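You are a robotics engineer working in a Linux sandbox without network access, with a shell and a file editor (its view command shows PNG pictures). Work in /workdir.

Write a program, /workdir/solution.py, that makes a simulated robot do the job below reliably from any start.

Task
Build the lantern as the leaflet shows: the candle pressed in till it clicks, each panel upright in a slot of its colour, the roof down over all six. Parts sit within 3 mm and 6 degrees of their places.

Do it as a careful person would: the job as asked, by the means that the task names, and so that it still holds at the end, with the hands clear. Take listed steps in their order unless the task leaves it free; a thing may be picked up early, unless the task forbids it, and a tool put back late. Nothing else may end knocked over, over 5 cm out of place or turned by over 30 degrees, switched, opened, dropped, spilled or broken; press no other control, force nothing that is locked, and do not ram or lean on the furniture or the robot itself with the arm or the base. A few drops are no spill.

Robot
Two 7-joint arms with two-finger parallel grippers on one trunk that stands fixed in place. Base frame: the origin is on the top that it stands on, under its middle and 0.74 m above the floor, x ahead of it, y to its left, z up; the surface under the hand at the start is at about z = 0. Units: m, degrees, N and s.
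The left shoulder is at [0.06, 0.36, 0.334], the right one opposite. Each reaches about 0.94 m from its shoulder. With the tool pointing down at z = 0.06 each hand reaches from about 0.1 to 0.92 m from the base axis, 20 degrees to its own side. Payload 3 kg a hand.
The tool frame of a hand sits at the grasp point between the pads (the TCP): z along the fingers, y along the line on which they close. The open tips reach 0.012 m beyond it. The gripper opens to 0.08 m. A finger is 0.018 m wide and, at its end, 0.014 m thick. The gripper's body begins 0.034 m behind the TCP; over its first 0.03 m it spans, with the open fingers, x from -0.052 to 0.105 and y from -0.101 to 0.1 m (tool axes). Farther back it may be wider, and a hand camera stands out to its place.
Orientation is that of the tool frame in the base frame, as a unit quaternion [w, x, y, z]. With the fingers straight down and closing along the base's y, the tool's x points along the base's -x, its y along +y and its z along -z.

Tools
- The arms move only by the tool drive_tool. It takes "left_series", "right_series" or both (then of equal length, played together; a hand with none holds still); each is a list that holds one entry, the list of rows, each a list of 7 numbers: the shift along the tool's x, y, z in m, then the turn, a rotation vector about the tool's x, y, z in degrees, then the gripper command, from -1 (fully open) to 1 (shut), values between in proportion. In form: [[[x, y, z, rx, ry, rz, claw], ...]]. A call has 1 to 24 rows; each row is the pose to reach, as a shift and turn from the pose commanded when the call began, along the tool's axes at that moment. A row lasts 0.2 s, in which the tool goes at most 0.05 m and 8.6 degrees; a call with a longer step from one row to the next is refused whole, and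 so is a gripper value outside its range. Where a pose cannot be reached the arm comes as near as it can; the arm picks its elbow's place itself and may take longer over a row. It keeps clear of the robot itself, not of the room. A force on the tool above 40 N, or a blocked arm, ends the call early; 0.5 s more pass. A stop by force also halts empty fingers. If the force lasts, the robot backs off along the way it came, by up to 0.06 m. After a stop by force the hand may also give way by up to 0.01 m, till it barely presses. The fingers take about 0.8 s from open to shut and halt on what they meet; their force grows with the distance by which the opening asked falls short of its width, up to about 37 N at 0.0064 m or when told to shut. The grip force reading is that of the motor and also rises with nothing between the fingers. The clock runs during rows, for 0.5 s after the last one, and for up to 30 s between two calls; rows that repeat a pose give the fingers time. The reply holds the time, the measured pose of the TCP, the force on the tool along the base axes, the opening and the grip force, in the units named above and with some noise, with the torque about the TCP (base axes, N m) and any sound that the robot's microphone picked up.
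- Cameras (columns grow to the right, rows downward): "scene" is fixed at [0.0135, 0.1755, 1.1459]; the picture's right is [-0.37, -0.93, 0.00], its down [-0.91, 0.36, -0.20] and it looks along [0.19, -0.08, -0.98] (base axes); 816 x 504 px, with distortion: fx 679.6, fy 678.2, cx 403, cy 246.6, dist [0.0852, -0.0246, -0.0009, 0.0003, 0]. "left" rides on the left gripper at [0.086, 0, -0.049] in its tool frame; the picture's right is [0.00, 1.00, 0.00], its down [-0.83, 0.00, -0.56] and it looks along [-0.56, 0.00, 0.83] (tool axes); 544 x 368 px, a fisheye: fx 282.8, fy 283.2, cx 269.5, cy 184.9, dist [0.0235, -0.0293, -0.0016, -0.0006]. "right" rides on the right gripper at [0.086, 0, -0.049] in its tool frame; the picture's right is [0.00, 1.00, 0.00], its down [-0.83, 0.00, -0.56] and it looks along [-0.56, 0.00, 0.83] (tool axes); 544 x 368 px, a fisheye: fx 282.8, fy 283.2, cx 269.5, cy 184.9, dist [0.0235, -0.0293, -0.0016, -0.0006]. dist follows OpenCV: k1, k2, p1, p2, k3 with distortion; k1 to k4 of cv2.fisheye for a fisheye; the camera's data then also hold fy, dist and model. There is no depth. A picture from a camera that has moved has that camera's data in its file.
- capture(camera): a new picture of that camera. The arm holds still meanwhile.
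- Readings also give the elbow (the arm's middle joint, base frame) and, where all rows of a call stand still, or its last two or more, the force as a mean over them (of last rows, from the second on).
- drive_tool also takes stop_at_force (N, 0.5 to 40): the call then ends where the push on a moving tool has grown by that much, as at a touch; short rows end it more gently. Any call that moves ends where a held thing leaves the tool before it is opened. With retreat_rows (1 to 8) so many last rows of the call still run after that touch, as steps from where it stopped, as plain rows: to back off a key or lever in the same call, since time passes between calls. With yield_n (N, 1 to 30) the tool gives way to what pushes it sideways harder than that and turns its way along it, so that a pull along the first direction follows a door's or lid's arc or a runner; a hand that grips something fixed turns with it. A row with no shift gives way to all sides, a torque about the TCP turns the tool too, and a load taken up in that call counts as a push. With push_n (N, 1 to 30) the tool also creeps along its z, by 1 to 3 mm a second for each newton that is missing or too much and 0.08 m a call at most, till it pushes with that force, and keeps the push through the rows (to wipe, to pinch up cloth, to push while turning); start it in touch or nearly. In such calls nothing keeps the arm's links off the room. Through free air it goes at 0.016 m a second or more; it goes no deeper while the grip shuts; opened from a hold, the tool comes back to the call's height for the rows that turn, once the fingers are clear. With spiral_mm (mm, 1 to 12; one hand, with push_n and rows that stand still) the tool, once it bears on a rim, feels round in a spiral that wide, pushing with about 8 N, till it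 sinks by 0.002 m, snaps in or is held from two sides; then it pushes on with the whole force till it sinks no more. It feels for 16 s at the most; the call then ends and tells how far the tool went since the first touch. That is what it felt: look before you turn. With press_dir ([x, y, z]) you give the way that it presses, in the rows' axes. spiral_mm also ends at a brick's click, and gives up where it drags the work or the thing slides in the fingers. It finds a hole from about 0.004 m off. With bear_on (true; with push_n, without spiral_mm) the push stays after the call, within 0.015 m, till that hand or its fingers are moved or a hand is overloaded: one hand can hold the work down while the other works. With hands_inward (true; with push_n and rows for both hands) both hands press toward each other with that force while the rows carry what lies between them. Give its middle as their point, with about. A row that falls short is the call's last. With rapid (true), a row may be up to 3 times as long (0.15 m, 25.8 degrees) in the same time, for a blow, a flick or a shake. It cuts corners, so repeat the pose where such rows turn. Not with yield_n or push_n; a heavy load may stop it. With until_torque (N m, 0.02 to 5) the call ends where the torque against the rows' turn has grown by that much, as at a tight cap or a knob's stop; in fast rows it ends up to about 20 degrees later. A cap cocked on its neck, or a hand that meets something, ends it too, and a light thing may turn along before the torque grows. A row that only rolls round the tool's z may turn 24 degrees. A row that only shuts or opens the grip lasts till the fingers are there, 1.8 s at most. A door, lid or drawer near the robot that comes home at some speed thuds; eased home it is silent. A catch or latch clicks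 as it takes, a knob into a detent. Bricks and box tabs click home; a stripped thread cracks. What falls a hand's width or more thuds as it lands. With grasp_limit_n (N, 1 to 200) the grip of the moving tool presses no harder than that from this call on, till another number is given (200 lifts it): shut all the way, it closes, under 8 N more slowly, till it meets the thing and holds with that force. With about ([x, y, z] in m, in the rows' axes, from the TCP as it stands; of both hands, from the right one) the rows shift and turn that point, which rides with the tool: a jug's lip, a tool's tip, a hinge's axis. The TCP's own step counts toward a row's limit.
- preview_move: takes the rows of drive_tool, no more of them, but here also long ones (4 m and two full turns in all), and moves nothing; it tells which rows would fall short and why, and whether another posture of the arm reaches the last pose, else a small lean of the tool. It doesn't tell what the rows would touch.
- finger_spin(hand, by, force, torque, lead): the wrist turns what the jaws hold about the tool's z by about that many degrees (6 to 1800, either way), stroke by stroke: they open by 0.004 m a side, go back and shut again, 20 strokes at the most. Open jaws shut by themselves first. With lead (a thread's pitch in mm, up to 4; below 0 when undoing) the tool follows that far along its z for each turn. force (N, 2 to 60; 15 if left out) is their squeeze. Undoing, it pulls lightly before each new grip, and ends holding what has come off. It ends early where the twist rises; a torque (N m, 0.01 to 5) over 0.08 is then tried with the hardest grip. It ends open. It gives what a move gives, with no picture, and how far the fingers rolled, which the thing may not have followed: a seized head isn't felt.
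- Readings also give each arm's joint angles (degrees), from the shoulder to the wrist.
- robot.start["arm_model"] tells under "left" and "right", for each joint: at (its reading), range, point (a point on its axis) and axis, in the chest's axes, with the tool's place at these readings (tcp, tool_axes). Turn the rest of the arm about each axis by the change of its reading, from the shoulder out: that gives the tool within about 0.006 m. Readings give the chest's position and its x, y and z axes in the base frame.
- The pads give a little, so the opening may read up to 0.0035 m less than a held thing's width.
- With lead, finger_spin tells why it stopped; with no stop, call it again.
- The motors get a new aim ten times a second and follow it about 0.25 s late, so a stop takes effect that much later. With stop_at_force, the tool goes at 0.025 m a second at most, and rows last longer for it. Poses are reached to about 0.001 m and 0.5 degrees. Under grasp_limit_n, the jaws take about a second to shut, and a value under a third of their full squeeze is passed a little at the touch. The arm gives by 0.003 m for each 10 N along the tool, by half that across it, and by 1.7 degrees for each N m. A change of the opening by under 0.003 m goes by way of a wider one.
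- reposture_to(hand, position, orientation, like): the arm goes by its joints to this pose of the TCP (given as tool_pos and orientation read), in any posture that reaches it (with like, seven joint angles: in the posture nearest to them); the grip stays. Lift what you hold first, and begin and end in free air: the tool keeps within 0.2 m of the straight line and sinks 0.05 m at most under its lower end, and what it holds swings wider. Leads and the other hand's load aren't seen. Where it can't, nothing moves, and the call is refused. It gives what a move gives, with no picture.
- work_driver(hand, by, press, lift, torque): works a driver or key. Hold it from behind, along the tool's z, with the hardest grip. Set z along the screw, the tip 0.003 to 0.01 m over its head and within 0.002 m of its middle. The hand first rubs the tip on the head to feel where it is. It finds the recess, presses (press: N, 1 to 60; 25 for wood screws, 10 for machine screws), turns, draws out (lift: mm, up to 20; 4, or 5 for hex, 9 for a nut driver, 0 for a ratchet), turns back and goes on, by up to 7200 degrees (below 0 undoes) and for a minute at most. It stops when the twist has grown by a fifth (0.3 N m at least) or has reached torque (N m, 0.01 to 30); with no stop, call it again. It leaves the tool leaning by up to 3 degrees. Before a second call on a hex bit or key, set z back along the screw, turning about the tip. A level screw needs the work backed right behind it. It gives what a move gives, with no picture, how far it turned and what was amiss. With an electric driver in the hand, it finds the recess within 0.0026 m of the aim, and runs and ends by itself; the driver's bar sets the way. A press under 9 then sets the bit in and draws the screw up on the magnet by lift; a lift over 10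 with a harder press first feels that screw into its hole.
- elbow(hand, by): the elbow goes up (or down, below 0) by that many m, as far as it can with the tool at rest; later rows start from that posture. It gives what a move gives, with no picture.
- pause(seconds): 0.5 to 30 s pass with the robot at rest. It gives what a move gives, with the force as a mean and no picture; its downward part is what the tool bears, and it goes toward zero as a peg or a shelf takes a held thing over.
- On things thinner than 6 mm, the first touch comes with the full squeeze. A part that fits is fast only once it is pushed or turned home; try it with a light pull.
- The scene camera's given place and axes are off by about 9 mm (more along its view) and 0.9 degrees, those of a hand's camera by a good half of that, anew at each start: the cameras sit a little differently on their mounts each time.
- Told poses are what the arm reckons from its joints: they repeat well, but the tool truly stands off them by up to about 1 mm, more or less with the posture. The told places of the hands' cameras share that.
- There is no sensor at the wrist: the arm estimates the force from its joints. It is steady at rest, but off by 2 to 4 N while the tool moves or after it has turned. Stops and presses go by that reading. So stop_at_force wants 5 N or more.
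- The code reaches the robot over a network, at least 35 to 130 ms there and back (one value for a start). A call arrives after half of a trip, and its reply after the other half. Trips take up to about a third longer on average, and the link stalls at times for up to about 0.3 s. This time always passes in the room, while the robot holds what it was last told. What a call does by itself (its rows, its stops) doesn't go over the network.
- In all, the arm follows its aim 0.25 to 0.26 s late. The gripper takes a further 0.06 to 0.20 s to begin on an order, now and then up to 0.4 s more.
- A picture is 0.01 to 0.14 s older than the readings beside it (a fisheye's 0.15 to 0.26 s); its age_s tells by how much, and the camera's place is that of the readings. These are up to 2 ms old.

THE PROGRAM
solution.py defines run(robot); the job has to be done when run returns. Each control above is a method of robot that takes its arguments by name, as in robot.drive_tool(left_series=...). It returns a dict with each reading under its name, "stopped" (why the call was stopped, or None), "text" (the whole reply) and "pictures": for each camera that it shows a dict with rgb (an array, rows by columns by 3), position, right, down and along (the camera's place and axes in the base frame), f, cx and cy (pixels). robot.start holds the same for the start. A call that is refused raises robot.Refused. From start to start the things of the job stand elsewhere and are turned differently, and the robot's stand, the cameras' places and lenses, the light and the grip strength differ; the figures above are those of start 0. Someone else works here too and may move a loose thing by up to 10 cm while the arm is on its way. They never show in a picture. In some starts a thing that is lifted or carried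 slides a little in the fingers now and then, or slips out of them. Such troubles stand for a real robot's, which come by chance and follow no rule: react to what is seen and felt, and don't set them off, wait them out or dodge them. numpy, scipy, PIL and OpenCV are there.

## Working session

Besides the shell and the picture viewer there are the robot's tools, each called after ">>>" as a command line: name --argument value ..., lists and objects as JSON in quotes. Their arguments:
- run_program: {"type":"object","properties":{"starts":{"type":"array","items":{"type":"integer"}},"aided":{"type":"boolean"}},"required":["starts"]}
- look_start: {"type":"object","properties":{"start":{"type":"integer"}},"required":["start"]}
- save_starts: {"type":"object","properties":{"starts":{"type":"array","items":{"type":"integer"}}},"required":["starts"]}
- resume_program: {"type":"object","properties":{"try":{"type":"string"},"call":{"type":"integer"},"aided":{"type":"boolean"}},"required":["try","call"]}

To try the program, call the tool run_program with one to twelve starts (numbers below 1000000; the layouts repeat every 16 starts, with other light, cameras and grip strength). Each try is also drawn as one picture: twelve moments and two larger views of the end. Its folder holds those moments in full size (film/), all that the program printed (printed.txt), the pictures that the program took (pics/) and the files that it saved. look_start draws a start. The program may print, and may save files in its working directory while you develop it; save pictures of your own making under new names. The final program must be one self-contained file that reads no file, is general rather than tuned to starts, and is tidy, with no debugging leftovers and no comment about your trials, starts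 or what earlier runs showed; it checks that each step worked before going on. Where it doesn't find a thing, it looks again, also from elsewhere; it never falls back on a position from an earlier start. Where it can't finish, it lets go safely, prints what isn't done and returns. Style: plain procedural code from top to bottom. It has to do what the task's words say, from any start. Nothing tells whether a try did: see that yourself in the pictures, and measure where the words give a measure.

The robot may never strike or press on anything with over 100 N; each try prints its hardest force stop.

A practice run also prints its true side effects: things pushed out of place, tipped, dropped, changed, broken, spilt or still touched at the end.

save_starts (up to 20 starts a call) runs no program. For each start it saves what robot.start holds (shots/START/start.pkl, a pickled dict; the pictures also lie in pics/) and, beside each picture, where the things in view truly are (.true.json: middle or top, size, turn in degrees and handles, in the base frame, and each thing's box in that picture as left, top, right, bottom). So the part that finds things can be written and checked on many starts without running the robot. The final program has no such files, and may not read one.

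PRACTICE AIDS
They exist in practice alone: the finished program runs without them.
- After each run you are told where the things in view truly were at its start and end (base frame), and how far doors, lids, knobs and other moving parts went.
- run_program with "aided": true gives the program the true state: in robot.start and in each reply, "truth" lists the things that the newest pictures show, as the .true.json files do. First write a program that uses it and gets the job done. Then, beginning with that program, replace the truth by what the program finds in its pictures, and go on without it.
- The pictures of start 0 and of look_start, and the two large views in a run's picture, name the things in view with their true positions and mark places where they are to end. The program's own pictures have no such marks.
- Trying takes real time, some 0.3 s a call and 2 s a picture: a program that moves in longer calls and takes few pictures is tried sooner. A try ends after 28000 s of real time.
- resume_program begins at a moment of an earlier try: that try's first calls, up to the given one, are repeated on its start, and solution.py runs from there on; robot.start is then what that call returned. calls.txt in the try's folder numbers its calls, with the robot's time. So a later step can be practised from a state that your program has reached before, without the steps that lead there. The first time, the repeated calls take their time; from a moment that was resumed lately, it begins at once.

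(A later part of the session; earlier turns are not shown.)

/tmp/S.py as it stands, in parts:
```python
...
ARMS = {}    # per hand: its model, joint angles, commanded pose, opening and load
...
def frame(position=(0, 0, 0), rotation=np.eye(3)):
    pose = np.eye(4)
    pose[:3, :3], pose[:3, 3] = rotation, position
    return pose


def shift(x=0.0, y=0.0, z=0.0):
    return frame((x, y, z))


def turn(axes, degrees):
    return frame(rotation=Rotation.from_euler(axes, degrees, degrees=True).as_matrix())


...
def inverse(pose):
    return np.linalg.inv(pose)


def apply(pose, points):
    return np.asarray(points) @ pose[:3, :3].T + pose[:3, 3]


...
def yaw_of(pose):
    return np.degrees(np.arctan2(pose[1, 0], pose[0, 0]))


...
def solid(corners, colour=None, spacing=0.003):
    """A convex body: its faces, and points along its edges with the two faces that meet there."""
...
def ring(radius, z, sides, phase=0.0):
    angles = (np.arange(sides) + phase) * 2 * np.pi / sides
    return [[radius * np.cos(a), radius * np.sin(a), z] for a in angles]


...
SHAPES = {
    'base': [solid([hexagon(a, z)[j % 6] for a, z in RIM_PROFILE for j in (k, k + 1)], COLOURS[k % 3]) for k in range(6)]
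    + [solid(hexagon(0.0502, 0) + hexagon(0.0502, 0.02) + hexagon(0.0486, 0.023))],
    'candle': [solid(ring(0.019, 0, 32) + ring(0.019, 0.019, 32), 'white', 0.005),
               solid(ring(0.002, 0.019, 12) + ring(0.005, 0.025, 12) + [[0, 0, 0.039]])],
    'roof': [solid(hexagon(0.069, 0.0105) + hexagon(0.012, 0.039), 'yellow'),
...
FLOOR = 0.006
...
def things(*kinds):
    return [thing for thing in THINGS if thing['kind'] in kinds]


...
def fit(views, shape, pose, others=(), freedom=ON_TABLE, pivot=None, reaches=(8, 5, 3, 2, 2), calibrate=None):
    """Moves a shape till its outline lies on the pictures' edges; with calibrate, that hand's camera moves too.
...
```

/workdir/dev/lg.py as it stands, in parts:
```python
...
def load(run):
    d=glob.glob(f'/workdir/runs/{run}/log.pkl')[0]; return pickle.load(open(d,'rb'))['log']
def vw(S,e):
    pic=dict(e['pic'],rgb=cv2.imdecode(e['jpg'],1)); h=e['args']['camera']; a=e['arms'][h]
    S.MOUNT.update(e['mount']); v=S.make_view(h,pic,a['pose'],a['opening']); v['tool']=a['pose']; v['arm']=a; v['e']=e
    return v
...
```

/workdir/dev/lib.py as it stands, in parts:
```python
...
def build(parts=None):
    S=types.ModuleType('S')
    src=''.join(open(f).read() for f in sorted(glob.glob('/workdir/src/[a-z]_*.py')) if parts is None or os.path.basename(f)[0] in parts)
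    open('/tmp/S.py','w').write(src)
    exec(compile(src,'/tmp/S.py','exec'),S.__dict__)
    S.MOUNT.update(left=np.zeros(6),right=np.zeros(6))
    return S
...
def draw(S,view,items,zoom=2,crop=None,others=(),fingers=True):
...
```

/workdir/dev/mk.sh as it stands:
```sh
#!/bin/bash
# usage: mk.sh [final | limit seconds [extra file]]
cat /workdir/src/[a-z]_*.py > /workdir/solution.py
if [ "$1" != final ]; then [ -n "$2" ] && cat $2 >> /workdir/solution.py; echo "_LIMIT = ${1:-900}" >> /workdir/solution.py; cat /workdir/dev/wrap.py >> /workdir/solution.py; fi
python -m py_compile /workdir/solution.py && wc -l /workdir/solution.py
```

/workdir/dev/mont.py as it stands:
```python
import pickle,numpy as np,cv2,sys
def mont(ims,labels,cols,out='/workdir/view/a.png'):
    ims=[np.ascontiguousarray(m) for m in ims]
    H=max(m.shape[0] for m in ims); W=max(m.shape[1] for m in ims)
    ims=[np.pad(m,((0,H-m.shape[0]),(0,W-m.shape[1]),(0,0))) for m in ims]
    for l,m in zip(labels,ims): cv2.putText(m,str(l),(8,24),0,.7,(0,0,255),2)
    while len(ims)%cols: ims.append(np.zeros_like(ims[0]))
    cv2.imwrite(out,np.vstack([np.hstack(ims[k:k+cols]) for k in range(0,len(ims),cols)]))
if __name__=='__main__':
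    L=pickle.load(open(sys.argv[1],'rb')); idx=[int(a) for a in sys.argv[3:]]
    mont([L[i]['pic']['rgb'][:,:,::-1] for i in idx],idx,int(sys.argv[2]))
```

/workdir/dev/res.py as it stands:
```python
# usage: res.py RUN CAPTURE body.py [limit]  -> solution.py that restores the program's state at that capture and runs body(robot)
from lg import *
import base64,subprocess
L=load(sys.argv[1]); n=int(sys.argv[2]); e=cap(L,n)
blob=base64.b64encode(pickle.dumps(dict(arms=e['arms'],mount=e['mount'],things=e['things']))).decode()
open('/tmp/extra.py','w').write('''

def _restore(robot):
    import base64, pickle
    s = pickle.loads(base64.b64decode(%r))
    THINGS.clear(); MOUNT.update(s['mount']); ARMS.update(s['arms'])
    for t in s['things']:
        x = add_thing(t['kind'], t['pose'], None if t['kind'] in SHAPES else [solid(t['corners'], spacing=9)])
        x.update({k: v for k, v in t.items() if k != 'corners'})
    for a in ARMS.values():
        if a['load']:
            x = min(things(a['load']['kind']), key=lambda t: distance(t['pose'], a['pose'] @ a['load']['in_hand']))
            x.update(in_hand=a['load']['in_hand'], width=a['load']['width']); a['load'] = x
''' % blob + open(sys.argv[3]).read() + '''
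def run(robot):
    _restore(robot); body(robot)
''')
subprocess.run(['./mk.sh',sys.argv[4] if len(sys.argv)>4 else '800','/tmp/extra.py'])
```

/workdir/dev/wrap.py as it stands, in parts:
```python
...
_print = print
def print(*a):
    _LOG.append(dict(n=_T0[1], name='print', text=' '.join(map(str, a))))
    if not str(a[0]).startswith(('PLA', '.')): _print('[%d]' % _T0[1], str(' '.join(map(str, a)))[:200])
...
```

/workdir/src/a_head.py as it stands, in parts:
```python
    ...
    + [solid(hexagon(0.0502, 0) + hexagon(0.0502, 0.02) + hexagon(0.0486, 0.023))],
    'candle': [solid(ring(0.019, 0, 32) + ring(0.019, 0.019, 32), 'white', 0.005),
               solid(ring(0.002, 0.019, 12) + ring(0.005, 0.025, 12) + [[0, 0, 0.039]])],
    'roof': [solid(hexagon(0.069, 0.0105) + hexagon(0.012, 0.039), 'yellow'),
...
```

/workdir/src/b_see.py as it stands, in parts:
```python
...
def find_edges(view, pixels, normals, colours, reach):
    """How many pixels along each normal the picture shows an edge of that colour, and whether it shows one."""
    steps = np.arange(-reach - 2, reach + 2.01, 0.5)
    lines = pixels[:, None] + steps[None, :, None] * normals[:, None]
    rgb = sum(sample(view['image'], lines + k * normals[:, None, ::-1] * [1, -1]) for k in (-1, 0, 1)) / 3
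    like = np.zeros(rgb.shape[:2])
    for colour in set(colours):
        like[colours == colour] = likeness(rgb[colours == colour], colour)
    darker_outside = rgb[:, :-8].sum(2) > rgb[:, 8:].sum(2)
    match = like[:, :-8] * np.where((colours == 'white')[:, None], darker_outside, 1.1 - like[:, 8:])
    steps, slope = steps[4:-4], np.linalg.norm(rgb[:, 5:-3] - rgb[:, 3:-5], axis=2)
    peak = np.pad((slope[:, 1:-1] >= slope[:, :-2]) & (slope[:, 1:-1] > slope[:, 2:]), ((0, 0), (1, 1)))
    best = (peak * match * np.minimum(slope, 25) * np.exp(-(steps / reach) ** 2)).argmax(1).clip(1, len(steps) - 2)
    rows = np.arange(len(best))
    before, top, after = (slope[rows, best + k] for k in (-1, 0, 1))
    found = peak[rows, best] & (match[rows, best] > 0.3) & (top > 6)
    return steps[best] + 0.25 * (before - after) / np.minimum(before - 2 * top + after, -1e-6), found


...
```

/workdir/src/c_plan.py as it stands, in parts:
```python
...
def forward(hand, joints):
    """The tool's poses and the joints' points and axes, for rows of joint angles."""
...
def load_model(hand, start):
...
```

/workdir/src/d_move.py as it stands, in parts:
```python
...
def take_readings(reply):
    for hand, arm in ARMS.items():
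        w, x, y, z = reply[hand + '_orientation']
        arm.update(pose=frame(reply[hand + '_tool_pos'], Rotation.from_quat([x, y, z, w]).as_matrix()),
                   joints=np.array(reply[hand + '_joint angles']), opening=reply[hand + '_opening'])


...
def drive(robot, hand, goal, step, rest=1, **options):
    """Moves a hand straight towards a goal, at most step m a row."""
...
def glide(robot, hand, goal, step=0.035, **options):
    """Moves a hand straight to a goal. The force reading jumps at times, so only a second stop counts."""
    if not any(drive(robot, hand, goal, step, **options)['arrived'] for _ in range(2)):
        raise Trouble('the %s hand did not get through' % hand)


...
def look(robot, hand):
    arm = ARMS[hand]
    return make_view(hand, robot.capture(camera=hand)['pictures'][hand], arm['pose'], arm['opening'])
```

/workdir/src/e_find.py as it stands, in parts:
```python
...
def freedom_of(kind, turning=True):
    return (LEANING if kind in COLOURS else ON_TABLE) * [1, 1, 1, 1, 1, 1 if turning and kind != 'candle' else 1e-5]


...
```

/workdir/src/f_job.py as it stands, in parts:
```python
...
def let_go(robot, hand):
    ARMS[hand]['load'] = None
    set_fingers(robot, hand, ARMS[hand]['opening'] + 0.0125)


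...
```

View /workdir/view/a.png

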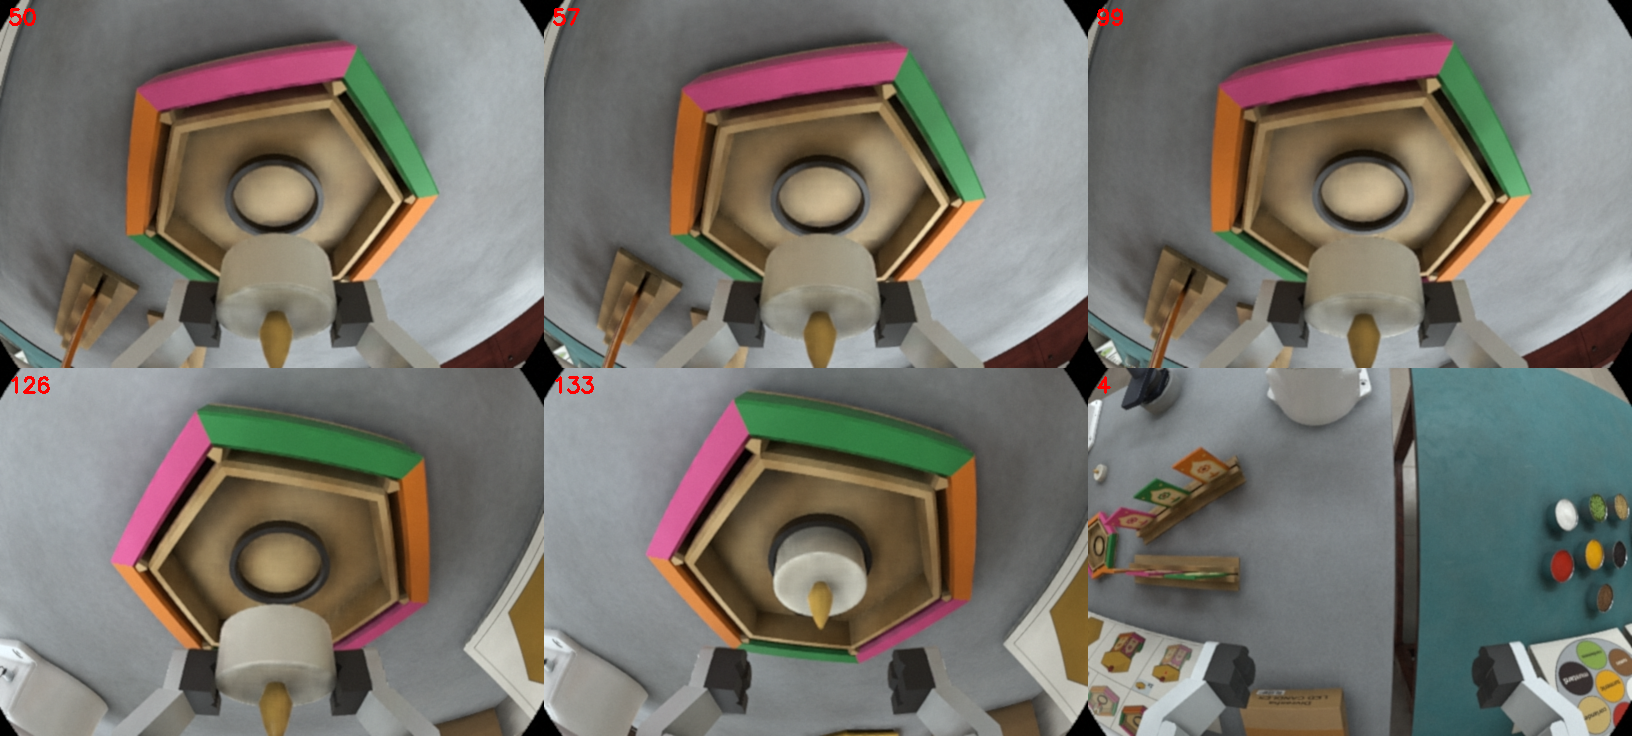

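```bash
cd /workdir/dev; cat lib.py; cat > c1.py <<'E'
from lg import *
S=build('abcde')
cases=[]
for d in sorted(glob.glob('/workdir/runs/0[12]*/log.pkl')):
    r=d.split('/')[-2]
    if r<'016': continue
    L=load(r); k=0
    for e in L:
        if e['name']=='fit' and e['kind']==['candle'] and len(e['shares'])==1:
            c=[x for x in L if x['n']==e['n'] and x['name']=='capture']
            if not c: continue
            c=c[0]; t=[t for t in c['reply'].get('truth',[]) if 'battery' in t['name']]
            if not t: continue
            h=c['args']['camera']; T=c['arms'][h]['pose']; held=bool(c['arms'][h]['load'])
            mid=S.apply(e['pose'],[0,0,0.0198]); err=T[:3,:3].T@(mid-np.array(t[0]['centre']))
            k+=1
            if k<4:
                print(r,e['n'],h,'held' if held else 'table',(err*1e3).round(1),e['shares'].round(2),'tilt',round(np.degrees(np.arccos(-T[2,2]))), t[0].get('size'))
                cases.append((r,{**c,'reply':{'truth':c['reply']['truth']}},e))
pickle.dump(cases,open('/tmp/cand.pkl','wb'))
E
python c1.py
```

```text
import types,glob,numpy as np,cv2,pickle,json,os,sys
from mont import mont
np.set_printoptions(precision=3,suppress=True,linewidth=200)
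def build(parts=None):
    S=types.ModuleType('S')
    src=''.join(open(f).read() for f in sorted(glob.glob('/workdir/src/[a-z]_*.py')) if parts is None or os.path.basename(f)[0] in parts)
    open('/tmp/S.py','w').write(src)
    exec(compile(src,'/tmp/S.py','exec'),S.__dict__)
    S.MOUNT.update(left=np.zeros(6),right=np.zeros(6))
    return S
def scene_px(p,pts):
    R=np.array([p[k] for k in ('right','down','along')]); c=(np.array(pts)-p['position'])@R.T
    uv,_=cv2.projectPoints(c,np.zeros(3),np.zeros(3),np.array([[p['f'],0,p['cx']],[0,p['fy'],p['cy']],[0,0,1]]),np.array(p['dist']))
    return uv[:,0],c[:,2]
def view_of(S,hand,pic,opening=0.08,tool=None):
    from scipy.spatial.transform import Rotation as R
    pic={k:(np.array(v) if isinstance(v,list) else v) for k,v in pic.items()}
    if tool is None:
        cam=S.frame(pic['position'],R.from_matrix(np.array([pic[k] for k in ('right','down','along')]).T).as_matrix())
        C=S.frame([.086,0,-.049],R.from_matrix(np.array([[0,1,0],[-.827,0,-.562],[-.562,0,.827]]).T).as_matrix())
        tool=cam@np.linalg.inv(C)
    v=S.make_view(hand,pic,tool,opening); v['tool']=tool
    return v
def draw(S,view,items,zoom=2,crop=None,others=(),fingers=True):
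    im=np.clip(view['image'][:,:,::-1],0,255).astype(np.uint8)
    im=cv2.resize(im,None,fx=zoom,fy=zoom,interpolation=cv2.INTER_CUBIC); allp=[]
    for shape,T in items:
        pts,uv,n,col=S.outline(view,shape,T,[(t['shape'],t['pose']) for t in others])
        if not len(uv): continue
        allp.append(uv); sh,found=S.find_edges(view,uv,n,col,2)
        for p,s,f in zip(uv,sh,found):
            q=((p+0.5)*zoom-0.5)*16
            cv2.circle(im,(int(q[0]),int(q[1])),18,(255,255,0) if f and abs(s)<1.2 else (0,0,255),-1,cv2.LINE_AA,4)
    if fingers:
        for shape,T in view['fingers']:
            for part in shape: cv2.polylines(im,[cv2.convexHull((S.project(view,S.apply(T,part['corners']))*zoom).astype(np.int32))],True,(0,255,255),1)
    if crop and allp:
        uv=np.vstack(allp); x0,y0=(np.maximum(uv.min(0)-15,0)*zoom).astype(int); x1,y1=((uv.max(0)+15)*zoom).astype(int)
        im=im[y0:y1,x0:x1]; z=min(crop/im.shape[0],crop/im.shape[1]); im=cv2.resize(im,None,fx=z,fy=z)
    return im
def yaw(T): return round(float(np.degrees(np.arctan2(T[1,0],T[0,0]))),1)
016_start1 60 right table [-0.8  0.4 -0.2] [1.] tilt 28 [0.038, 0.038, 0.039]
016_start1 70 right held [-0.1  0.1 -1.1] [0.91] tilt 28 [0.038, 0.038, 0.039]
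016_start1 78 right table [-0.3 -0.1 -0.8] [1.] tilt 28 [0.038, 0.038, 0.039]
016_start4 45 right table [-1.   0.2  0.2] [0.] tilt 0 [0.038, 0.038, 0.039]
016_start4 70 right table [-1.2 -0.1  0.2] [0.] tilt 0 [0.038, 0.038, 0.039]
016_start4 97 right table [-1.2  0.   0.2] [0.] tilt 0 [0.038, 0.038, 0.039]
016_start5 80 left table [-0.5  0.2 -0. ] [1.] tilt 28 [0.038, 0.038, 0.039]
016_start5 112 left table [-0.4  0.5 -0. ] [1.] tilt 28 [0.038, 0.038, 0.039]
016_start5 122 left held [-0.1  0.4 -0.4] [1.] tilt 28 [0.038, 0.038, 0.039]
016_start6 41 left table [-0.5  1.2  0.2] [0.46] tilt 0 [0.038, 0.038, 0.039]
016_start6 71 left table [-2.2 -0.2  0.2] [0.54] tilt 0 [0.038, 0.038, 0.039]
016_start6 80 left held [-0.3 -0.7 -2.2] [0.62] tilt 0 [0.038, 0.038, 0.039]
016_start7 45 left table [-0.9 -0.8  0.5] [0.03] tilt 15 [0.038, 0.038, 0.039]
016_start7 74 left table [-0.6 -0.6  0.4] [0.] tilt 15 [0.038, 0.038, 0.039]
016_start7 104 left table [-0.8 -0.6  0.4] [0.] tilt 15 [0.038, 0.038, 0.039]
018_start0 43 left table [-0.1  0.4  0.2] [1.] tilt 15 [0.038, 0.038, 0.039]
018_start0 51 left held [ 1.  -0.8 -1.1] [0.91] tilt 15 [0.038, 0.038, 0.039]
018_start15 45 left table [-1.5 -0.9  0.6] [0.67] tilt 15 [0.038, 0.038, 0.039]
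018_start15 54 left held [-0.1 -0.4 -1.8] [0.91] tilt 15 [0.038, 0.038, 0.039]
018_start4 47 right table [-1.   0.2  0.2] [0.95] tilt 0 [0.038, 0.038, 0.039]
018_start4 56 right held [-0.3  0.3 -1.6] [0.88] tilt 0 [0.038, 0.038, 0.039]
018_start5 43 left table [-67.3   7.8  35.7] [0.] tilt 28 [0.038, 0.038, 0.039]
018_start5 70 left table [-0.3 -0.3  0.1] [1.] tilt 15 [0.038, 0.038, 0.039]
018_start5 79 left held [ 0.2 -0.5 -1.1] [0.91] tilt 15 [0.038, 0.038, 0.039]
018_start8 43 left table [-0.9  0.4  0.2] [1.] tilt 0 [0.038, 0.038, 0.039]
018_start8 51 left held [-0.2  0.6 -1.3] [0.66] tilt 0 [0.038, 0.038, 0.039]
018_start9 44 left table [-1.1  0.6  0.2] [1.] tilt 0 [0.038, 0.038, 0.039]
018_start9 52 left held [ 0.2  0.4 -1.9] [0.75] tilt 0 [0.038, 0.038, 0.039]
019_start11 42 left table [-2.9  0.3  1.8] [0.57] tilt 28 [0.038, 0.038, 0.039]
019_start12 42 left table [-0.3 -0.3  0.2] [0.95] tilt 0 [0.038, 0.038, 0.039]
019_start13 40 left table [-0.3  0.1  0.3] [0.75] tilt 15 [0.038, 0.038, 0.039]
019_start2 41 left table [-1.3  1.1 -0.1] [1.] tilt 15 [0.038, 0.038, 0.039]
019_start3 45 right table [-0.3 -0.   0.1] [1.] tilt 15 [0.038, 0.038, 0.039]
019_start6 42 left table [-0.5  1.3  0.2] [0.95] tilt 0 [0.038, 0.038, 0.039]
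020_start11 42 left table [-2.5  0.5  1.6] [0.63] tilt 28 [0.038, 0.038, 0.039]
020_start11 50 left held [-3.5  0.3 -0.5] [0.47] tilt 28 [0.038, 0.038, 0.039]
020_start11 57 left held [-2.6 -0.5 -0.3] [0.47] tilt 26 [0.038, 0.038, 0.039]
020_start12 42 left table [-0.5 -0.4  0.2] [0.89] tilt 0 [0.038, 0.038, 0.039]
020_start12 51 left held [ 1.  -0.2 -2.2] [0.55] tilt 0 [0.038, 0.038, 0.039]
020_start14 45 left table [-1.6  0.7  0.2] [0.92] tilt 0 [0.038, 0.038, 0.039]
020_start14 54 left held [-1.1  0.8 -1.7] [0.74] tilt 0 [0.038, 0.038, 0.039]
020_start2 47 left table [-1.2  1.2 -0.1] [1.] tilt 15 [0.038, 0.038, 0.039]
020_start2 55 left held [ 0.2  0.8 -1.1] [0.68] tilt 15 [0.038, 0.038, 0.039]
020_start6 42 left table [-1.7  1.2  0.2] [0.76] tilt 0 [0.038, 0.038, 0.039]
020_start6 50 left held [-1.6  0.5 -1.1] [0.45] tilt 0 [0.038, 0.038, 0.039]
020_start6 57 left held [-0.8  0.7 -1.9] [0.43] tilt 1 [0.038, 0.038, 0.039]
020_start7 42 left table [-1.4 -1.5  1. ] [0.54] tilt 28 [0.038, 0.038, 0.039]
020_start7 51 left held [-1.2 -0.3 -2.2] [0.84] tilt 28 [0.038, 0.038, 0.039]
```

```bash
cd /workdir/dev; cat > c2.py <<'E'
from lg import *
S=build('abcde')
cases=pickle.load(open('/tmp/cand.pkl','rb'))
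want=[('020_start11',42),('020_start11',50),('020_start6',42),('020_start6',50),('020_start7',42),('020_start7',51),('018_start4',47),('018_start4',56),('018_start0',43),('018_start0',51),('020_start12',51),('016_start1',70)]
ims=[];names=[]
for r,c,e in cases:
    if (r,c['n']) in want:
        v=vw(S,c); ims.append(draw(S,v,[(S.SHAPES['candle'],e['pose'])],zoom=4,crop=400,fingers=False)[:,:,::-1]); names.append(r+' %d'%c['n'])
ims=[np.pad(i,((0,402-i.shape[0]),(0,402-i.shape[1]),(0,0))) for i in ims]
mont(ims,names,4)
E
python c2.py
```

```text
(no output)
```

View /workdir/view/a.png

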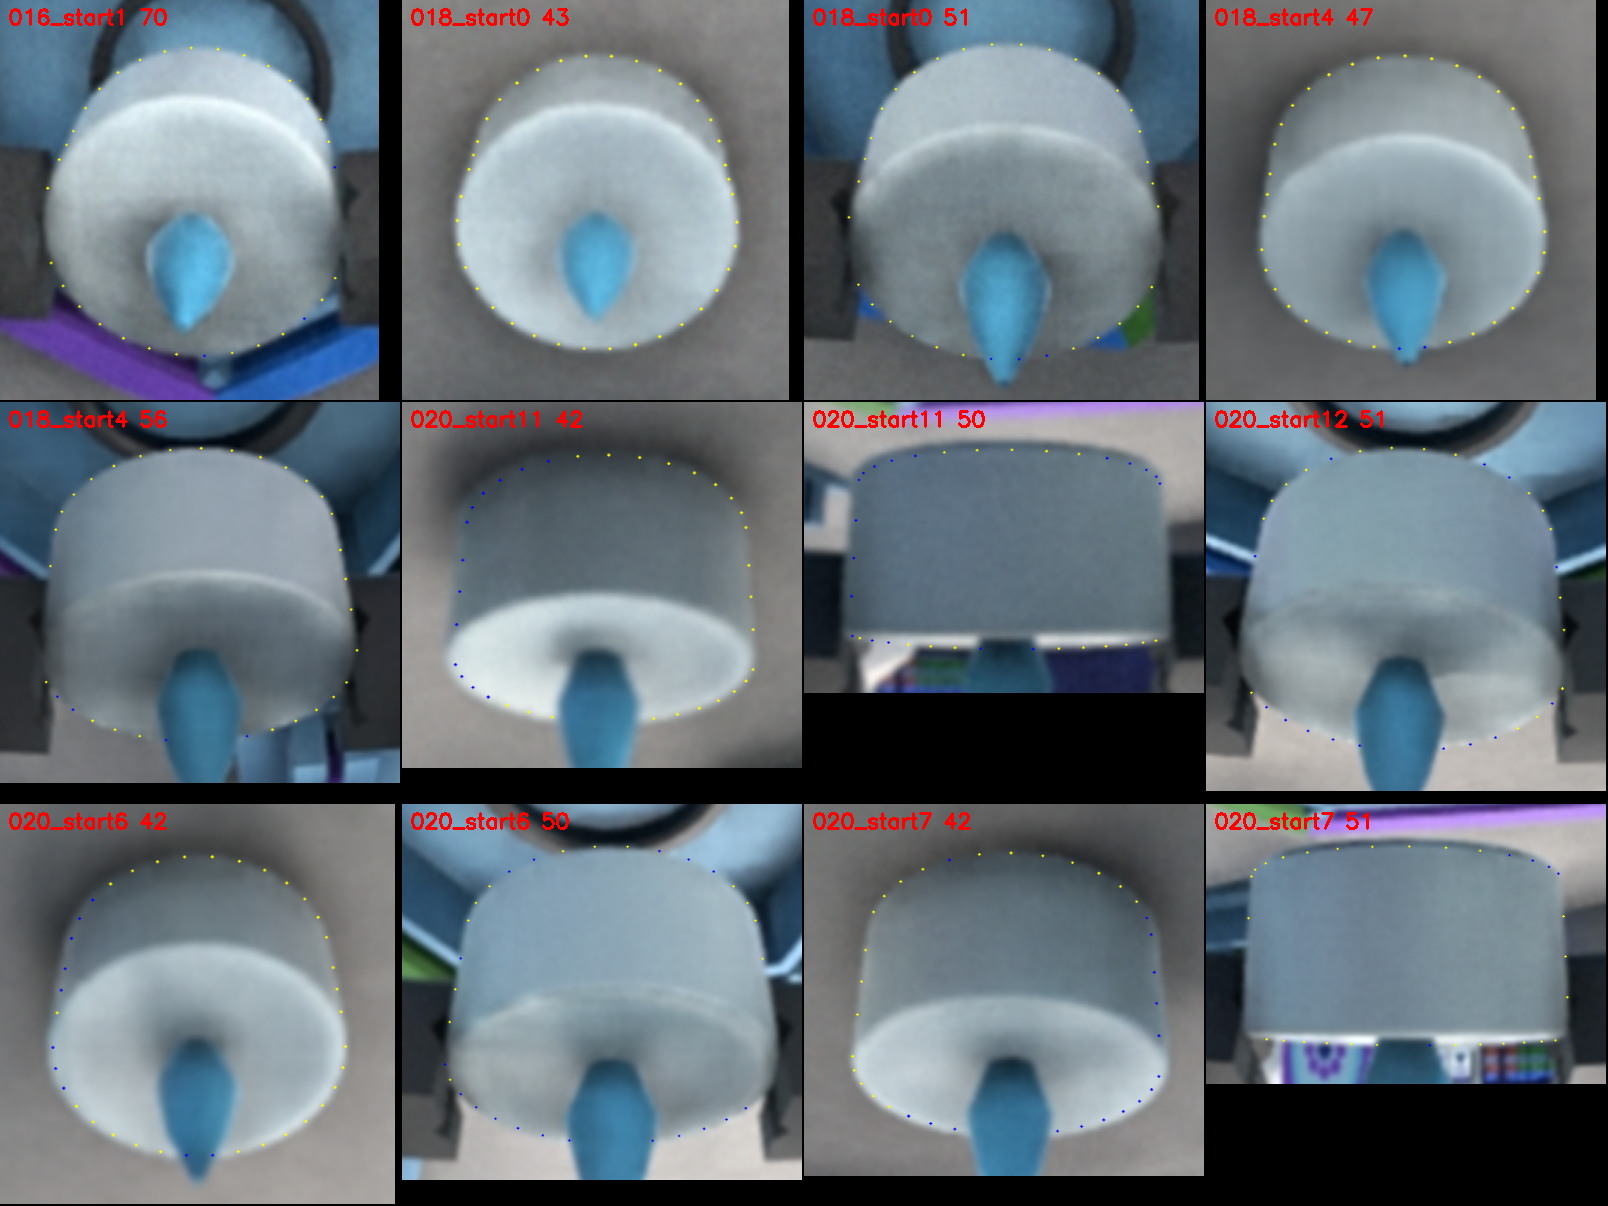

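```bash
cd /workdir/dev; grep -n "" ../runs/020_start11/calls.txt | sed -n 48,56p | cut -c1-150; cat > /tmp/body.py <<'E'
def body(robot):
    hand='left'; arm=ARMS[hand]; thing=arm['load']; base=things('base')[0]
    tool = frame(base['pose'][:3,3]) @ shift(0.001, 0, FLOOR) @ turn('z', yaw_of(thing['pose'])) @ inverse(thing['in_hand'])
    glide(robot, hand, shift(z=0.012) @ tool, rest=2, stop_at_force=10)
    r = drive(robot, hand, shift(z=-0.012) @ tool, 0.003, stop_at_force=15)
    _print(arm['pose'][:3,3], r['text'][-200:])
    r = drive(robot, hand, arm['pose'], 1, rest=1, push_n=15, spiral_mm=5, press_dir=(-arm['pose'][2,:3]).tolist())
    _print(r['text'])
    look(robot, hand)
    let_go(robot, hand)
    glide(robot, hand, shift(z=0.045) @ arm['pose'], 0.015)
    look(robot, hand)
E
python res.py 020_start11 50 /tmp/body.py
```

```text
48:48 93.7 s reposture_to
49:49 98.4 s drive_tool
50:50 98.5 s capture
51:51 99.8 s drive_tool
52:52 101.5 s drive_tool
53:53 103.1 s drive_tool
54:54 104.3 s drive_tool
55:55 105.3 s drive_tool
56:56 106.9 s drive_tool
1537 /workdir/solution.py
```

>>> resume_program --try "020_start11" --call 50 --aided true

```text
start 11: the program ran to its end; ended at 111 s after 7 calls; force stops 0; side effects: none; picture: runs/021_start11/film.png
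truly, at the start (base frame, m): lantern base middle [0.35, -0.149, 0.012], turned 59.0 degrees; pink panel middle [0.257, 0.079, 0.064], turned -107.0 degrees; orange panel middle [0.308, 0.243, 0.064], turned -107.0 degrees; green panel middle [0.4, 0.293, 0.064], turned -92.0 degrees; pink panel middle [0.396, 0.207, 0.064], turned -92.0 degrees; orange panel middle [0.393, 0.121, 0.064], turned -92.0 degrees; green panel middle [0.283, 0.161, 0.064], turned -107.0 degrees; lantern roof middle [0.245, -0.355, 0.034], turned -175.0 degrees; battery candle middle [0.127, -0.077, 0.02], turned -146.0 degrees; leaflet middle [0.578, -0.078, 0.133], turned -94.0 degrees; candle carton middle [0.64, 0.385, 0.035], turned -84.0 degrees; lantern kit carton middle [0.63, -0.545, 0.075], turned -94.0 degrees; panel holder middle [0.396, 0.207, 0.012], turned -92.0 degrees
truly, at the end (base frame, m): lantern base middle [0.349, -0.149, 0.012], turned 59.0 degrees; pink panel middle [0.257, 0.079, 0.064], turned -107.0 degrees; orange panel middle [0.308, 0.243, 0.064], turned -107.0 degrees; green panel middle [0.4, 0.293, 0.064], turned -92.0 degrees; pink panel middle [0.396, 0.207, 0.064], turned -92.0 degrees; orange panel middle [0.393, 0.121, 0.064], turned -92.0 degrees; green panel middle [0.283, 0.161, 0.064], turned -107.0 degrees; lantern roof middle [0.245, -0.355, 0.034], turned -175.0 degrees; battery candle middle [0.349, -0.149, 0.026], turned -127.0 degrees; leaflet middle [0.578, -0.078, 0.133], turned -94.0 degrees; panel holder middle [0.283, 0.161, 0.012], turned -107.0 degrees; panel holder middle [0.396, 0.207, 0.012], turned -92.0 degrees; cardamom box middle [0.32, -1.065, 0.01], turned -96.0 degrees; gift card carton middle [0.64, -0.895, 0.055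], turned -86.0 degrees
[ 0.3512 -0.1493  0.0339] 0.0], [0.0, 1.0, 0.0], [0.0, 0.0, 1.0]]
stopped in row 6 (left hand): the force on the tool changed by as much as was asked; the commanded pose now lies on the row's line, as far along as the tool got
clock: 107.6
left_tool_pos: [0.3472, -0.1471, 0.028]
left_orientation: [-0.084, 0.909, -0.337, -0.229]
left_ft_force: [2.6, 1.6, 1.3]
left_mean force: [1.14, 2.01, 7.55]
left_torque: [-0.27, 0.13, 0.25]
left_opening: 0.037
left_gripper_force: 38.7
left_joint angles: [53.7, 46.8, 5.1, 93.1, 4.9, 67.3, -165.6]
left_elbow: [0.224, 0.125, 0.49]
right_tool_pos: [0.2913, -0.7815, 0.2571]
right_orientation: [0.025, 0.117, 0.945, 0.303]
right_ft_force: [0.1, 0.8, 0.5]
right_mean force: [1.41, 1.77, 0.42]
right_torque: [0.05, 0.08, -0.05]
right_opening: 0.08
right_gripper_force: 0.0
right_joint angles: [48.0, -27.0, -110.5, 115.2, -1.8, 82.4, -43.6]
right_elbow: [0.0041, -0.538, 0.602]
left joints allow a turn about the tool's z of: [70.0, -310.0]
the left tool went since the first touch: [-0.0042, 0.0021, -0.0057]
chest position: [0.0001, 0.0001, 0.3339]
chest axes: [[1.0, 0.0, 0.0], [0.0, 1.0, 0.0], [0.0, 0.0, 1.0]]
heard: snap
stopped in row 2 (left hand): it sank and bears again, or is held from two sides; the commanded pose is now the measured one
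calls 7 wall 14 began 12:26:22 built 0
```

```bash
cd /workdir/dev; cat > c3.py <<'E'
from lg import *
import re
cases=[c for c in pickle.load(open('/tmp/cand.pkl','rb')) if c[0] not in('016_start4','016_start7') and (c[0],c[1]['n'])!=('018_start5',43)]
def variant(name,subs):
    src=''.join(open(f).read() for f in sorted(glob.glob('/workdir/src/[a-e]_*.py')))
    for a,b in subs:
        assert a in src,a
        src=src.replace(a,b)
    S=types.ModuleType('S'); exec(src,S.__dict__)
    out={True:[],False:[]}
    for r,c,e in cases:
        v=vw(S,c); h=c['args']['camera']; T=c['arms'][h]['pose']; held=bool(c['arms'][h]['load'])
        t=np.array([t for t in c['reply']['truth'] if 'battery' in t['name']][0]['centre'])
        if held: p,sh=S.fit([v],S.SHAPES['candle'],e['before'],(),np.array([0.004, 0.001, 0.002, 0.01, 0.04, 0.01]),T,S.WIDE)
        else: p,sh=S.fit([v],S.SHAPES['candle'],e['before'],(),S.freedom_of('candle'),None,S.WIDE)
        err=S.apply(p,[0,0,0.0198])-t; x=T[:3,0]*[1,1,0]; x/=np.linalg.norm(x); y=np.cross([0,0,-1],x)
        out[held].append([err@x*1e3,err@y*1e3,err[2]*1e3,sh[0]])
    for k in out:
        o=np.array(out[k]); print(name,'held ' if k else 'table','mean',o.mean(0).round(2),'sd',o.std(0).round(2),'max',np.abs(o[:,:2]).max(0).round(1),'minshare',o[:,3].min().round(2))
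    return out
flame=("solid(ring(0.002, 0.019, 12) + ring(0.005, 0.025, 12) + [[0, 0, 0.039]])","solid(ring(0.003, 0.02, 12) + ring(0.005, 0.026, 12) + ring(0.001, 0.039, 12), 'yellow', 0.002)")
pol=("np.where((colours == 'white')[:, None], darker_outside, 1.1 - like[:, 8:])","np.where((colours == 'white')[:, None], 0.6 + 0.4 * darker_outside, 1.1 - like[:, 8:])")
tall=("ring(0.019, 0, 32) + ring(0.019, 0.019, 32)","ring(0.019, 0, 32) + ring(0.019, 0.02, 32)")
variant('base',[]); variant('flame',[flame]); variant('pol',[pol]); variant('both',[flame,pol]); variant('both+tall',[flame,pol,tall]);variant('pol+tall',[pol,tall])
E
python c3.py
```

```text
base held  mean [-0.48  0.08  1.55  0.72] sd [0.95 0.52 0.53 0.19] max [2.9 0.8] minshare 0.43
base table mean [-1.08  0.27 -0.2   0.89] sd [0.84 0.67 0.   0.15] max [3.4 1.5] minshare 0.54
flame held  mean [-0.89  0.07  1.03  0.64] sd [1.69 0.54 0.69 0.12] max [5.4 0.9] minshare 0.47
flame table mean [-0.91  0.23 -0.2   0.83] sd [0.73 0.62 0.   0.13] max [2.9 1.3] minshare 0.54
pol held  mean [-0.35  0.06  1.38  0.89] sd [0.56 0.52 0.48 0.08] max [1.4 0.8] minshare 0.69
pol table mean [-1.07  0.26 -0.2   0.91] sd [0.82 0.66 0.   0.13] max [3.4 1.5] minshare 0.6
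both held  mean [-0.58  0.08  1.05  0.76] sd [0.9  0.54 0.59 0.07] max [2.3 0.9] minshare 0.6
both table mean [-0.91  0.24 -0.2   0.84] sd [0.74 0.61 0.   0.12] max [3.  1.3] minshare 0.58
both+tall held  mean [-1.33  0.06  0.17  0.76] sd [0.92 0.52 0.61 0.09] max [2.7 0.9] minshare 0.57
both+tall table mean [-0.33  0.22 -0.2   0.88] sd [0.75 0.64 0.   0.08] max [2.3 1.3] minshare 0.66
pol+tall held  mean [-1.33  0.07  0.3   0.87] sd [0.75 0.47 0.58 0.08] max [2.6 0.8] minshare 0.7
pol+tall table mean [-0.55  0.23 -0.2   0.92] sd [0.7  0.65 0.   0.08] max [2.5 1.3] minshare 0.74
```

```bash
cd /workdir/dev; sed -i '/^variant(.base/d' c3.py; cat >> c3.py <<'E'
for h,c0,c1 in [(0.02,0.001,0),(0.02,0.001,0.001),(0.021,0.001,0.001),(0.0195,0.001,0),(0.02,0.0015,0.0015),(0.021,0,0.0015)]:
    shape=("ring(0.019, 0, 32) + ring(0.019, 0.019, 32)",f"ring({0.019-c0}, 0, 32) + ring(0.019, {c0}, 32) + ring(0.019, {h-c1}, 32) + ring({0.019-c1}, {h}, 32)")
    variant(f'{h} {c0} {c1}',[pol,shape])
E
python c3.py
```

```text
0.02 0.001 0 held  mean [-0.37  0.08  0.5   0.87] sd [0.6  0.52 0.46 0.08] max [1.3 0.8] minshare 0.66
0.02 0.001 0 table mean [-0.32  0.24 -0.2   0.95] sd [0.63 0.65 0.   0.05] max [1.8 1.3] minshare 0.84
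0.02 0.001 0.001 held  mean [0.17 0.09 1.19 0.87] sd [0.58 0.54 0.4  0.08] max [1.4 0.9] minshare 0.67
0.02 0.001 0.001 table mean [-0.54  0.27 -0.2   0.88] sd [0.57 0.59 0.   0.13] max [1.9 1.2] minshare 0.62
0.021 0.001 0.001 held  mean [-0.89  0.09  0.2   0.88] sd [1.04 0.52 0.34 0.08] max [4.3 0.8] minshare 0.72
0.021 0.001 0.001 table mean [-0.28  0.24 -0.2   0.96] sd [0.6  0.65 0.   0.04] max [1.6 1.3] minshare 0.88
0.0195 0.001 0 held  mean [0.11 0.08 0.99 0.88] sd [0.59 0.54 0.49 0.08] max [1.3 0.9] minshare 0.68
0.0195 0.001 0 table mean [-0.46  0.24 -0.2   0.94] sd [0.58 0.63 0.   0.08] max [1.7 1.2] minshare 0.7
0.02 0.0015 0.0015 held  mean [0.85 0.1  1.54 0.84] sd [0.73 0.54 0.5  0.1 ] max [2.1 0.9] minshare 0.56
0.02 0.0015 0.0015 table mean [-0.33  0.23 -0.2   0.77] sd [0.61 0.61 0.   0.13] max [1.2 1.2] minshare 0.51
0.021 0 0.0015 held  mean [-1.74  0.1   0.33  0.85] sd [1.39 0.51 0.37 0.08] max [5.5 0.8] minshare 0.65
0.021 0 0.0015 table mean [-0.81  0.23 -0.2   0.95] sd [0.71 0.67 0.   0.05] max [2.7 1.3] minshare 0.84
```

```bash
cd /workdir; python - <<'E'
import re
p='src/a_head.py'; s=open(p).read()
s=s.replace("solid(ring(0.019, 0, 32) + ring(0.019, 0.019, 32), 'white', 0.005)","solid(ring(0.018, 0, 32) + ring(0.019, 0.001, 32) + ring(0.019, 0.02, 32), 'white', 0.005)")
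s=s.replace("solid(ring(0.002, 0.019, 12) + ring(0.005, 0.025, 12) + [[0, 0, 0.039]])","solid(ring(0.003, 0.02, 12) + ring(0.005, 0.026, 12) + ring(0.001, 0.039, 12))")
open(p,'w').write(s)
p='src/b_see.py'; s=open(p).read()
s=s.replace("darker_outside, 1.1 - like[:, 8:])","0.6 + 0.4 * darker_outside, 1.1 - like[:, 8:])")
open(p,'w').write(s)
E
cd dev; python - <<'E'
from lg import *
L=load('020_start14')
for e in L:
    if 214<=e['n']<=262 and e['name'] not in('fit',):
        if e['name']=='print': print(e['n'],e['text'])
        elif e['name']=='capture': print(e['n'],'capture',e['args'])
        elif 'refused' in e: print(e['n'],'REFUSED',np.round(e['args']['position'],3),np.round(e['args']['like']))
        else:
            r=e['reply']; h=e['args'].get('hand') or ('left' if 'left_series' in e['args'] else 'right')
            print(e['n'],e['name'][:5],h[0],r[h+'_tool_pos'],r[h+'_joint angles'],r[h+'_opening'],(r['stopped'] or '')[:30])
E
```

```text
214 capture {'camera': 'right'}
214 PLAN examine orange [ 0.372 -0.208  0.002] [-0.  1. -0.] 0.63 [0.8  0.95 0.97]
214 PLAN pick orange 7.3 right [0.    0.01  0.045] 0.054
215 drive r [0.419, -0.2809, 0.133] [16.0, -4.1, -6.8, 157.6, 24.5, 34.4, -132.0] 0.0637 
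216 repos r [0.4702, -0.2063, 0.1868] [44.9, -4.2, -30.7, 148.0, 38.5, 40.4, -85.4] 0.0637 
217 repos r [0.5061, -0.123, 0.2511] [70.7, -3.5, -51.6, 138.1, 52.7, 47.2, -39.0] 0.0637 
218 repos r [0.4075, -0.1558, 0.1254] [104.5, 12.5, -76.7, 149.4, 49.6, 43.5, 32.6] 0.0637 
219 repos r [0.376, -0.1961, 0.158] [143.0, 34.1, -106.1, 160.2, 51.8, 43.4, 101.1] 0.0637 
220 drive r [0.3756, -0.1964, 0.0623] [108.5, 28.7, -65.7, 156.6, 69.4, 28.0, 88.6] 0.0637 
221 capture {'camera': 'right'}
222 drive r [0.3763, -0.1946, 0.0324] [100.0, 33.4, -55.4, 153.4, 78.6, 27.7, 82.3] 0.0637 
223 drive r [0.376, -0.194, 0.0125] [96.1, 36.8, -50.4, 151.2, 84.2, 27.8, 78.4] 0.0635 stopped in row 7 (right hand):
224 drive r [0.376, -0.194, 0.0124] [96.1, 36.9, -50.4, 151.2, 84.2, 27.7, 78.4] 0.0527 
225 drive r [0.3761, -0.1952, 0.062] [107.0, 27.3, -64.3, 156.6, 68.0, 26.6, 89.5] 0.0527 
226 drive r [0.3759, -0.1943, 0.1583] [141.4, 36.7, -104.4, 159.5, 54.5, 46.0, 99.2] 0.0527 
227 drive l [0.2298, 0.7778, 0.292] [-0.8, -24.2, -71.2, 133.1, 0.8, 64.8, -45.8] 0.0239 
228 repos r [0.4291, -0.2764, 0.1922] [108.4, 22.7, -111.2, 151.6, 65.2, 72.6, 90.6] 0.0527 
229 REFUSED [ 0.399 -0.141  0.198] [ 69.  11. -58. 138.  56.  84. -23.]
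229 the right arm refused to move: it found no way there; nothing moved
230 REFUSED [ 0.404 -0.167  0.192] [ 74.  11. -66. 141.  57.  83.   8.]
230 the right arm refused to move: it found no way there; nothing moved
231 REFUSED [ 0.403 -0.141  0.21 ] [ 82.  11. -70. 138.  56.  84. -23.]
231 the right arm refused to move: it found no way there; nothing moved
232 REFUSED [ 0.428 -0.067  0.223] [ 91.  -3. -66. 144.  66.  54.  34.]
232 the right arm refused to move: it found no way there; nothing moved
232 the right hand cannot get where it is needed
233 drive r [0.4288, -0.2761, 0.3] [117.1, 37.0, -128.2, 146.9, 61.4, 91.8, 98.5] 0.0527 
234 repos r [0.3669, -0.2203, 0.4004] [120.6, 34.6, -129.5, 130.8, 46.6, 121.8, 95.1] 0.0527 
235 repos r [0.3791, -0.109, 0.3444] [105.6, 5.2, -83.2, 118.0, 29.1, 106.7, 102.4] 0.0527 
236 repos r [0.3272, 0.0093, 0.5495] [88.4, -18.8, -37.6, 104.6, 15.4, 94.1, 105.4] 0.0527 
237 repos r [0.2504, -0.07, 0.4098] [54.6, -32.7, -3.5, 137.7, 9.7, 84.2, 50.2] 0.0527 
238 capture {'camera': 'right'}
239 repos r [0.3998, -0.0998, 0.4101] [30.7, -3.4, -2.0, 110.1, 16.9, 105.3, 28.3] 0.0527 
240 capture {'camera': 'right'}
241 repos r [0.3558, -0.2748, 0.4568] [10.4, -22.5, 0.6, 121.8, 7.0, 114.3, 11.4] 0.0527 
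242 repos r [0.4002, -0.44, 0.4104] [-9.9, -13.7, 0.4, 120.4, -5.7, 108.7, -9.3] 0.0527 
243 capture {'camera': 'right'}
244 drive l [0.2299, 0.7777, 0.292] [-0.9, -24.2, -71.2, 133.1, 0.8, 64.8, -45.8] 0.0799 
245 repos l [0.3625, 0.6235, 0.3495] [-5.8, -18.5, -35.1, 130.0, -2.5, 82.9, -27.3] 0.0799 
246 repos l [0.4005, 0.4393, 0.3599] [-9.7, -12.4, 0.1, 126.5, -5.7, 101.4, -9.0] 0.0799 
247 capture {'camera': 'left'}
248 repos l [0.3559, 0.2743, 0.4077] [10.3, -22.5, 0.9, 128.9, 6.8, 107.0, 11.1] 0.0799 
249 repos l [0.4006, 0.099, 0.3603] [26.7, -2.0, 2.4, 115.7, 16.6, 98.4, 26.8] 0.0799 
250 capture {'camera': 'left'}
251 repos l [0.2506, 0.0702, 0.3599] [51.8, -31.3, -1.1, 143.9, 11.2, 77.3, 47.6] 0.0799 
252 capture {'camera': 'left'}
253 drive l [0.2508, 0.0701, 0.36] [51.8, -31.2, -1.2, 143.8, 11.3, 77.4, 47.5] 0.0238 
254 repos l [0.4573, 0.4011, 0.357] [24.4, -27.2, -35.4, 138.1, 6.7, 71.5, 0.4] 0.0238 
255 repos l [0.2292, 0.7779, 0.2918] [0.0, -24.3, -72.1, 132.8, 1.1, 65.3, -45.8] 0.0238 
256 repos r [0.3599, -0.0401, 0.3397] [24.4, -15.4, 1.3, 143.5, 63.4, 75.0, -125.7] 0.0527 
257 capture {'camera': 'right'}
257 .held orange [ 0.0001 -0.0003  0.0001] 0.5534423775566252 0.7475728155339806
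258 repos l [0.5019, 0.4195, 0.3872] [25.1, -32.2, -35.8, 141.4, 3.5, 52.8, -74.2] 0.0238 
259 repos l [0.3231, 0.0225, 0.4446] [52.2, -40.1, -1.0, 149.3, 5.0, 41.3, -101.6] 0.0238 
260 drive l [0.342, -0.0096, 0.383] [53.6, -29.5, -1.4, 150.8, 6.2, 29.6, -102.2] 0.0238 
261 drive l [0.3416, -0.0096, 0.383] [53.6, -29.5, -1.4, 150.8, 6.2, 29.7, -102.3] 0.0034 
262 drive r [0.3604, -0.0399, 0.3401] [24.4, -15.3, 1.3, 143.3, 63.4, 75.1, -125.6] 0.0648 
```

```bash
cd /workdir/dev; cat > c4.py <<'E'
from lg import *
S=build('abcd')
for d in sorted(glob.glob('/workdir/runs/0[12]*/log.pkl')):
    r=d.split('/')[-2]
    if r<'018': continue
    D=pickle.load(open(d,'rb')); L=D['log']
    if 'arm_model' not in D['start']: continue
    for h in S.HANDS: S.ARMS[h]=dict(model=S.load_model(h,D['start']),claw=-1,load=None,shunned=[])
    S.take_readings(D['start']); worst=[]
    for e in L:
        if e['name']=='reposture_to':
            h=e['args']['hand']; way=np.linspace(S.ARMS[h]['joints'],e['args']['like'],30); P=S.forward(h,way)[0][:,:3,3]
            dip=min(P[0,2],P[-1,2])-P[:,2].min(); off=np.linalg.norm(P-np.linspace(P[0],P[-1],30),axis=1).max()
            if 'refused' in e: print(r,e['n'],'refused dip',round(dip,3),'off',round(off,3),S.ARMS[h]['joints'],np.round(e['args']['like']))
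            else: worst.append((dip,off))
        if 'reply' in e and e['name']!='capture': S.take_readings(e['reply'])
    print(r,np.max(worst,0))
E
python c4.py
```

```text
018_start0 [0.009 0.151]
018_start15 92 refused dip 0.0 off 0.049 [  -7.5   17.8   77.2  130.2  -46.3   -6.3 -173.9] [   7.   -2.   39.  142.  -28.   24. -110.]
018_start15 93 refused dip 0.012 off 0.136 [  -7.5   17.8   77.2  130.2  -46.3   -6.3 -173.9] [-11. -26.  33. 154.   7.  54. -59.]
018_start15 94 refused dip 0.004 off 0.06 [  -7.5   17.8   77.2  130.2  -46.3   -6.3 -173.9] [  23.   -3.   23.  142.  -35.   26. -104.]
018_start15 95 refused dip 0.009 off 0.135 [  -7.5   17.8   77.2  130.2  -46.3   -6.3 -173.9] [-19. -29.  42. 154.  13.  55. -64.]
018_start15 98 refused dip 0.0 off 0.163 [  -7.6   17.9   77.4  130.1  -46.4   -6.1 -173.9] [  3. -26.  31.  94. -47.  34. -79.]
018_start15 102 refused dip 0.0 off 0.163 [  -7.4   17.9   77.2  130.1  -46.3   -6.1 -173.9] [  3. -26.  31.  94. -47.  34. -79.]
018_start15 108 refused dip 0.0 off 0.105 [  -5.6  -24.2   50.2  128.1  -63.2  -24.7 -133.3] [ -8. -45.   4. 128. -22.  10. -95.]
018_start15 111 refused dip 0.0 off 0.019 [ 87.4 -24.8 -55.2 100.1  -1.8 113.2  37.8] [123. -38. -80. 116.  -9.  96.  55.]
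018_start15 [0.03  0.155]
018_start4 [0.004 0.118]
018_start5 [0.019 0.172]
018_start8 [0.013 0.134]
018_start9 [0.006 0.124]
019_start11 [0.006 0.185]
019_start12 [0.004 0.185]
019_start13 [0.004 0.116]
019_start2 [0.004 0.146]
019_start3 [0.004 0.175]
019_start6 [0.004 0.156]
020_start11 [0.011 0.18 ]
020_start12 [0.009 0.185]
020_start14 229 refused dip 0.019 off 0.022 [ 108.4   22.7 -111.2  151.6   65.2   72.6   90.6] [ 69.  11. -58. 138.  56.  84. -23.]
020_start14 230 refused dip 0.017 off 0.018 [ 108.4   22.7 -111.2  151.6   65.2   72.6   90.6] [ 74.  11. -66. 141.  57.  83.   8.]
020_start14 231 refused dip 0.008 off 0.016 [ 108.4   22.7 -111.2  151.6   65.2   72.6   90.6] [ 82.  11. -70. 138.  56.  84. -23.]
020_start14 232 refused dip 0.022 off 0.037 [ 108.4   22.7 -111.2  151.6   65.2   72.6   90.6] [ 91.  -3. -66. 144.  66.  54.  34.]
020_start14 [0.014 0.168]
020_start2 [0.005 0.202]
020_start6 [0.008 0.156]
020_start7 [0.03  0.192]Traceback (most recent call last):
  File "/workdir/dev/c4.py", line 17, in <module>
    print(r,np.max(worst,0))
            ~~~~~~^^^^^^^^^
    return _wrapreduction(a, np.maximum, 'max', axis, None, out,
                          keepdims=keepdims, initial=initial, where=where)
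    return ufunc.reduce(obj, axis, dtype, out, **passkwargs)
           ~~~~~~~~~~~~^^^^^^^^^^^^^^^^^^^^^^^^^^^^^^^^^^^^^
ValueError: zero-size array to reduction operation maximum which has no identity
```

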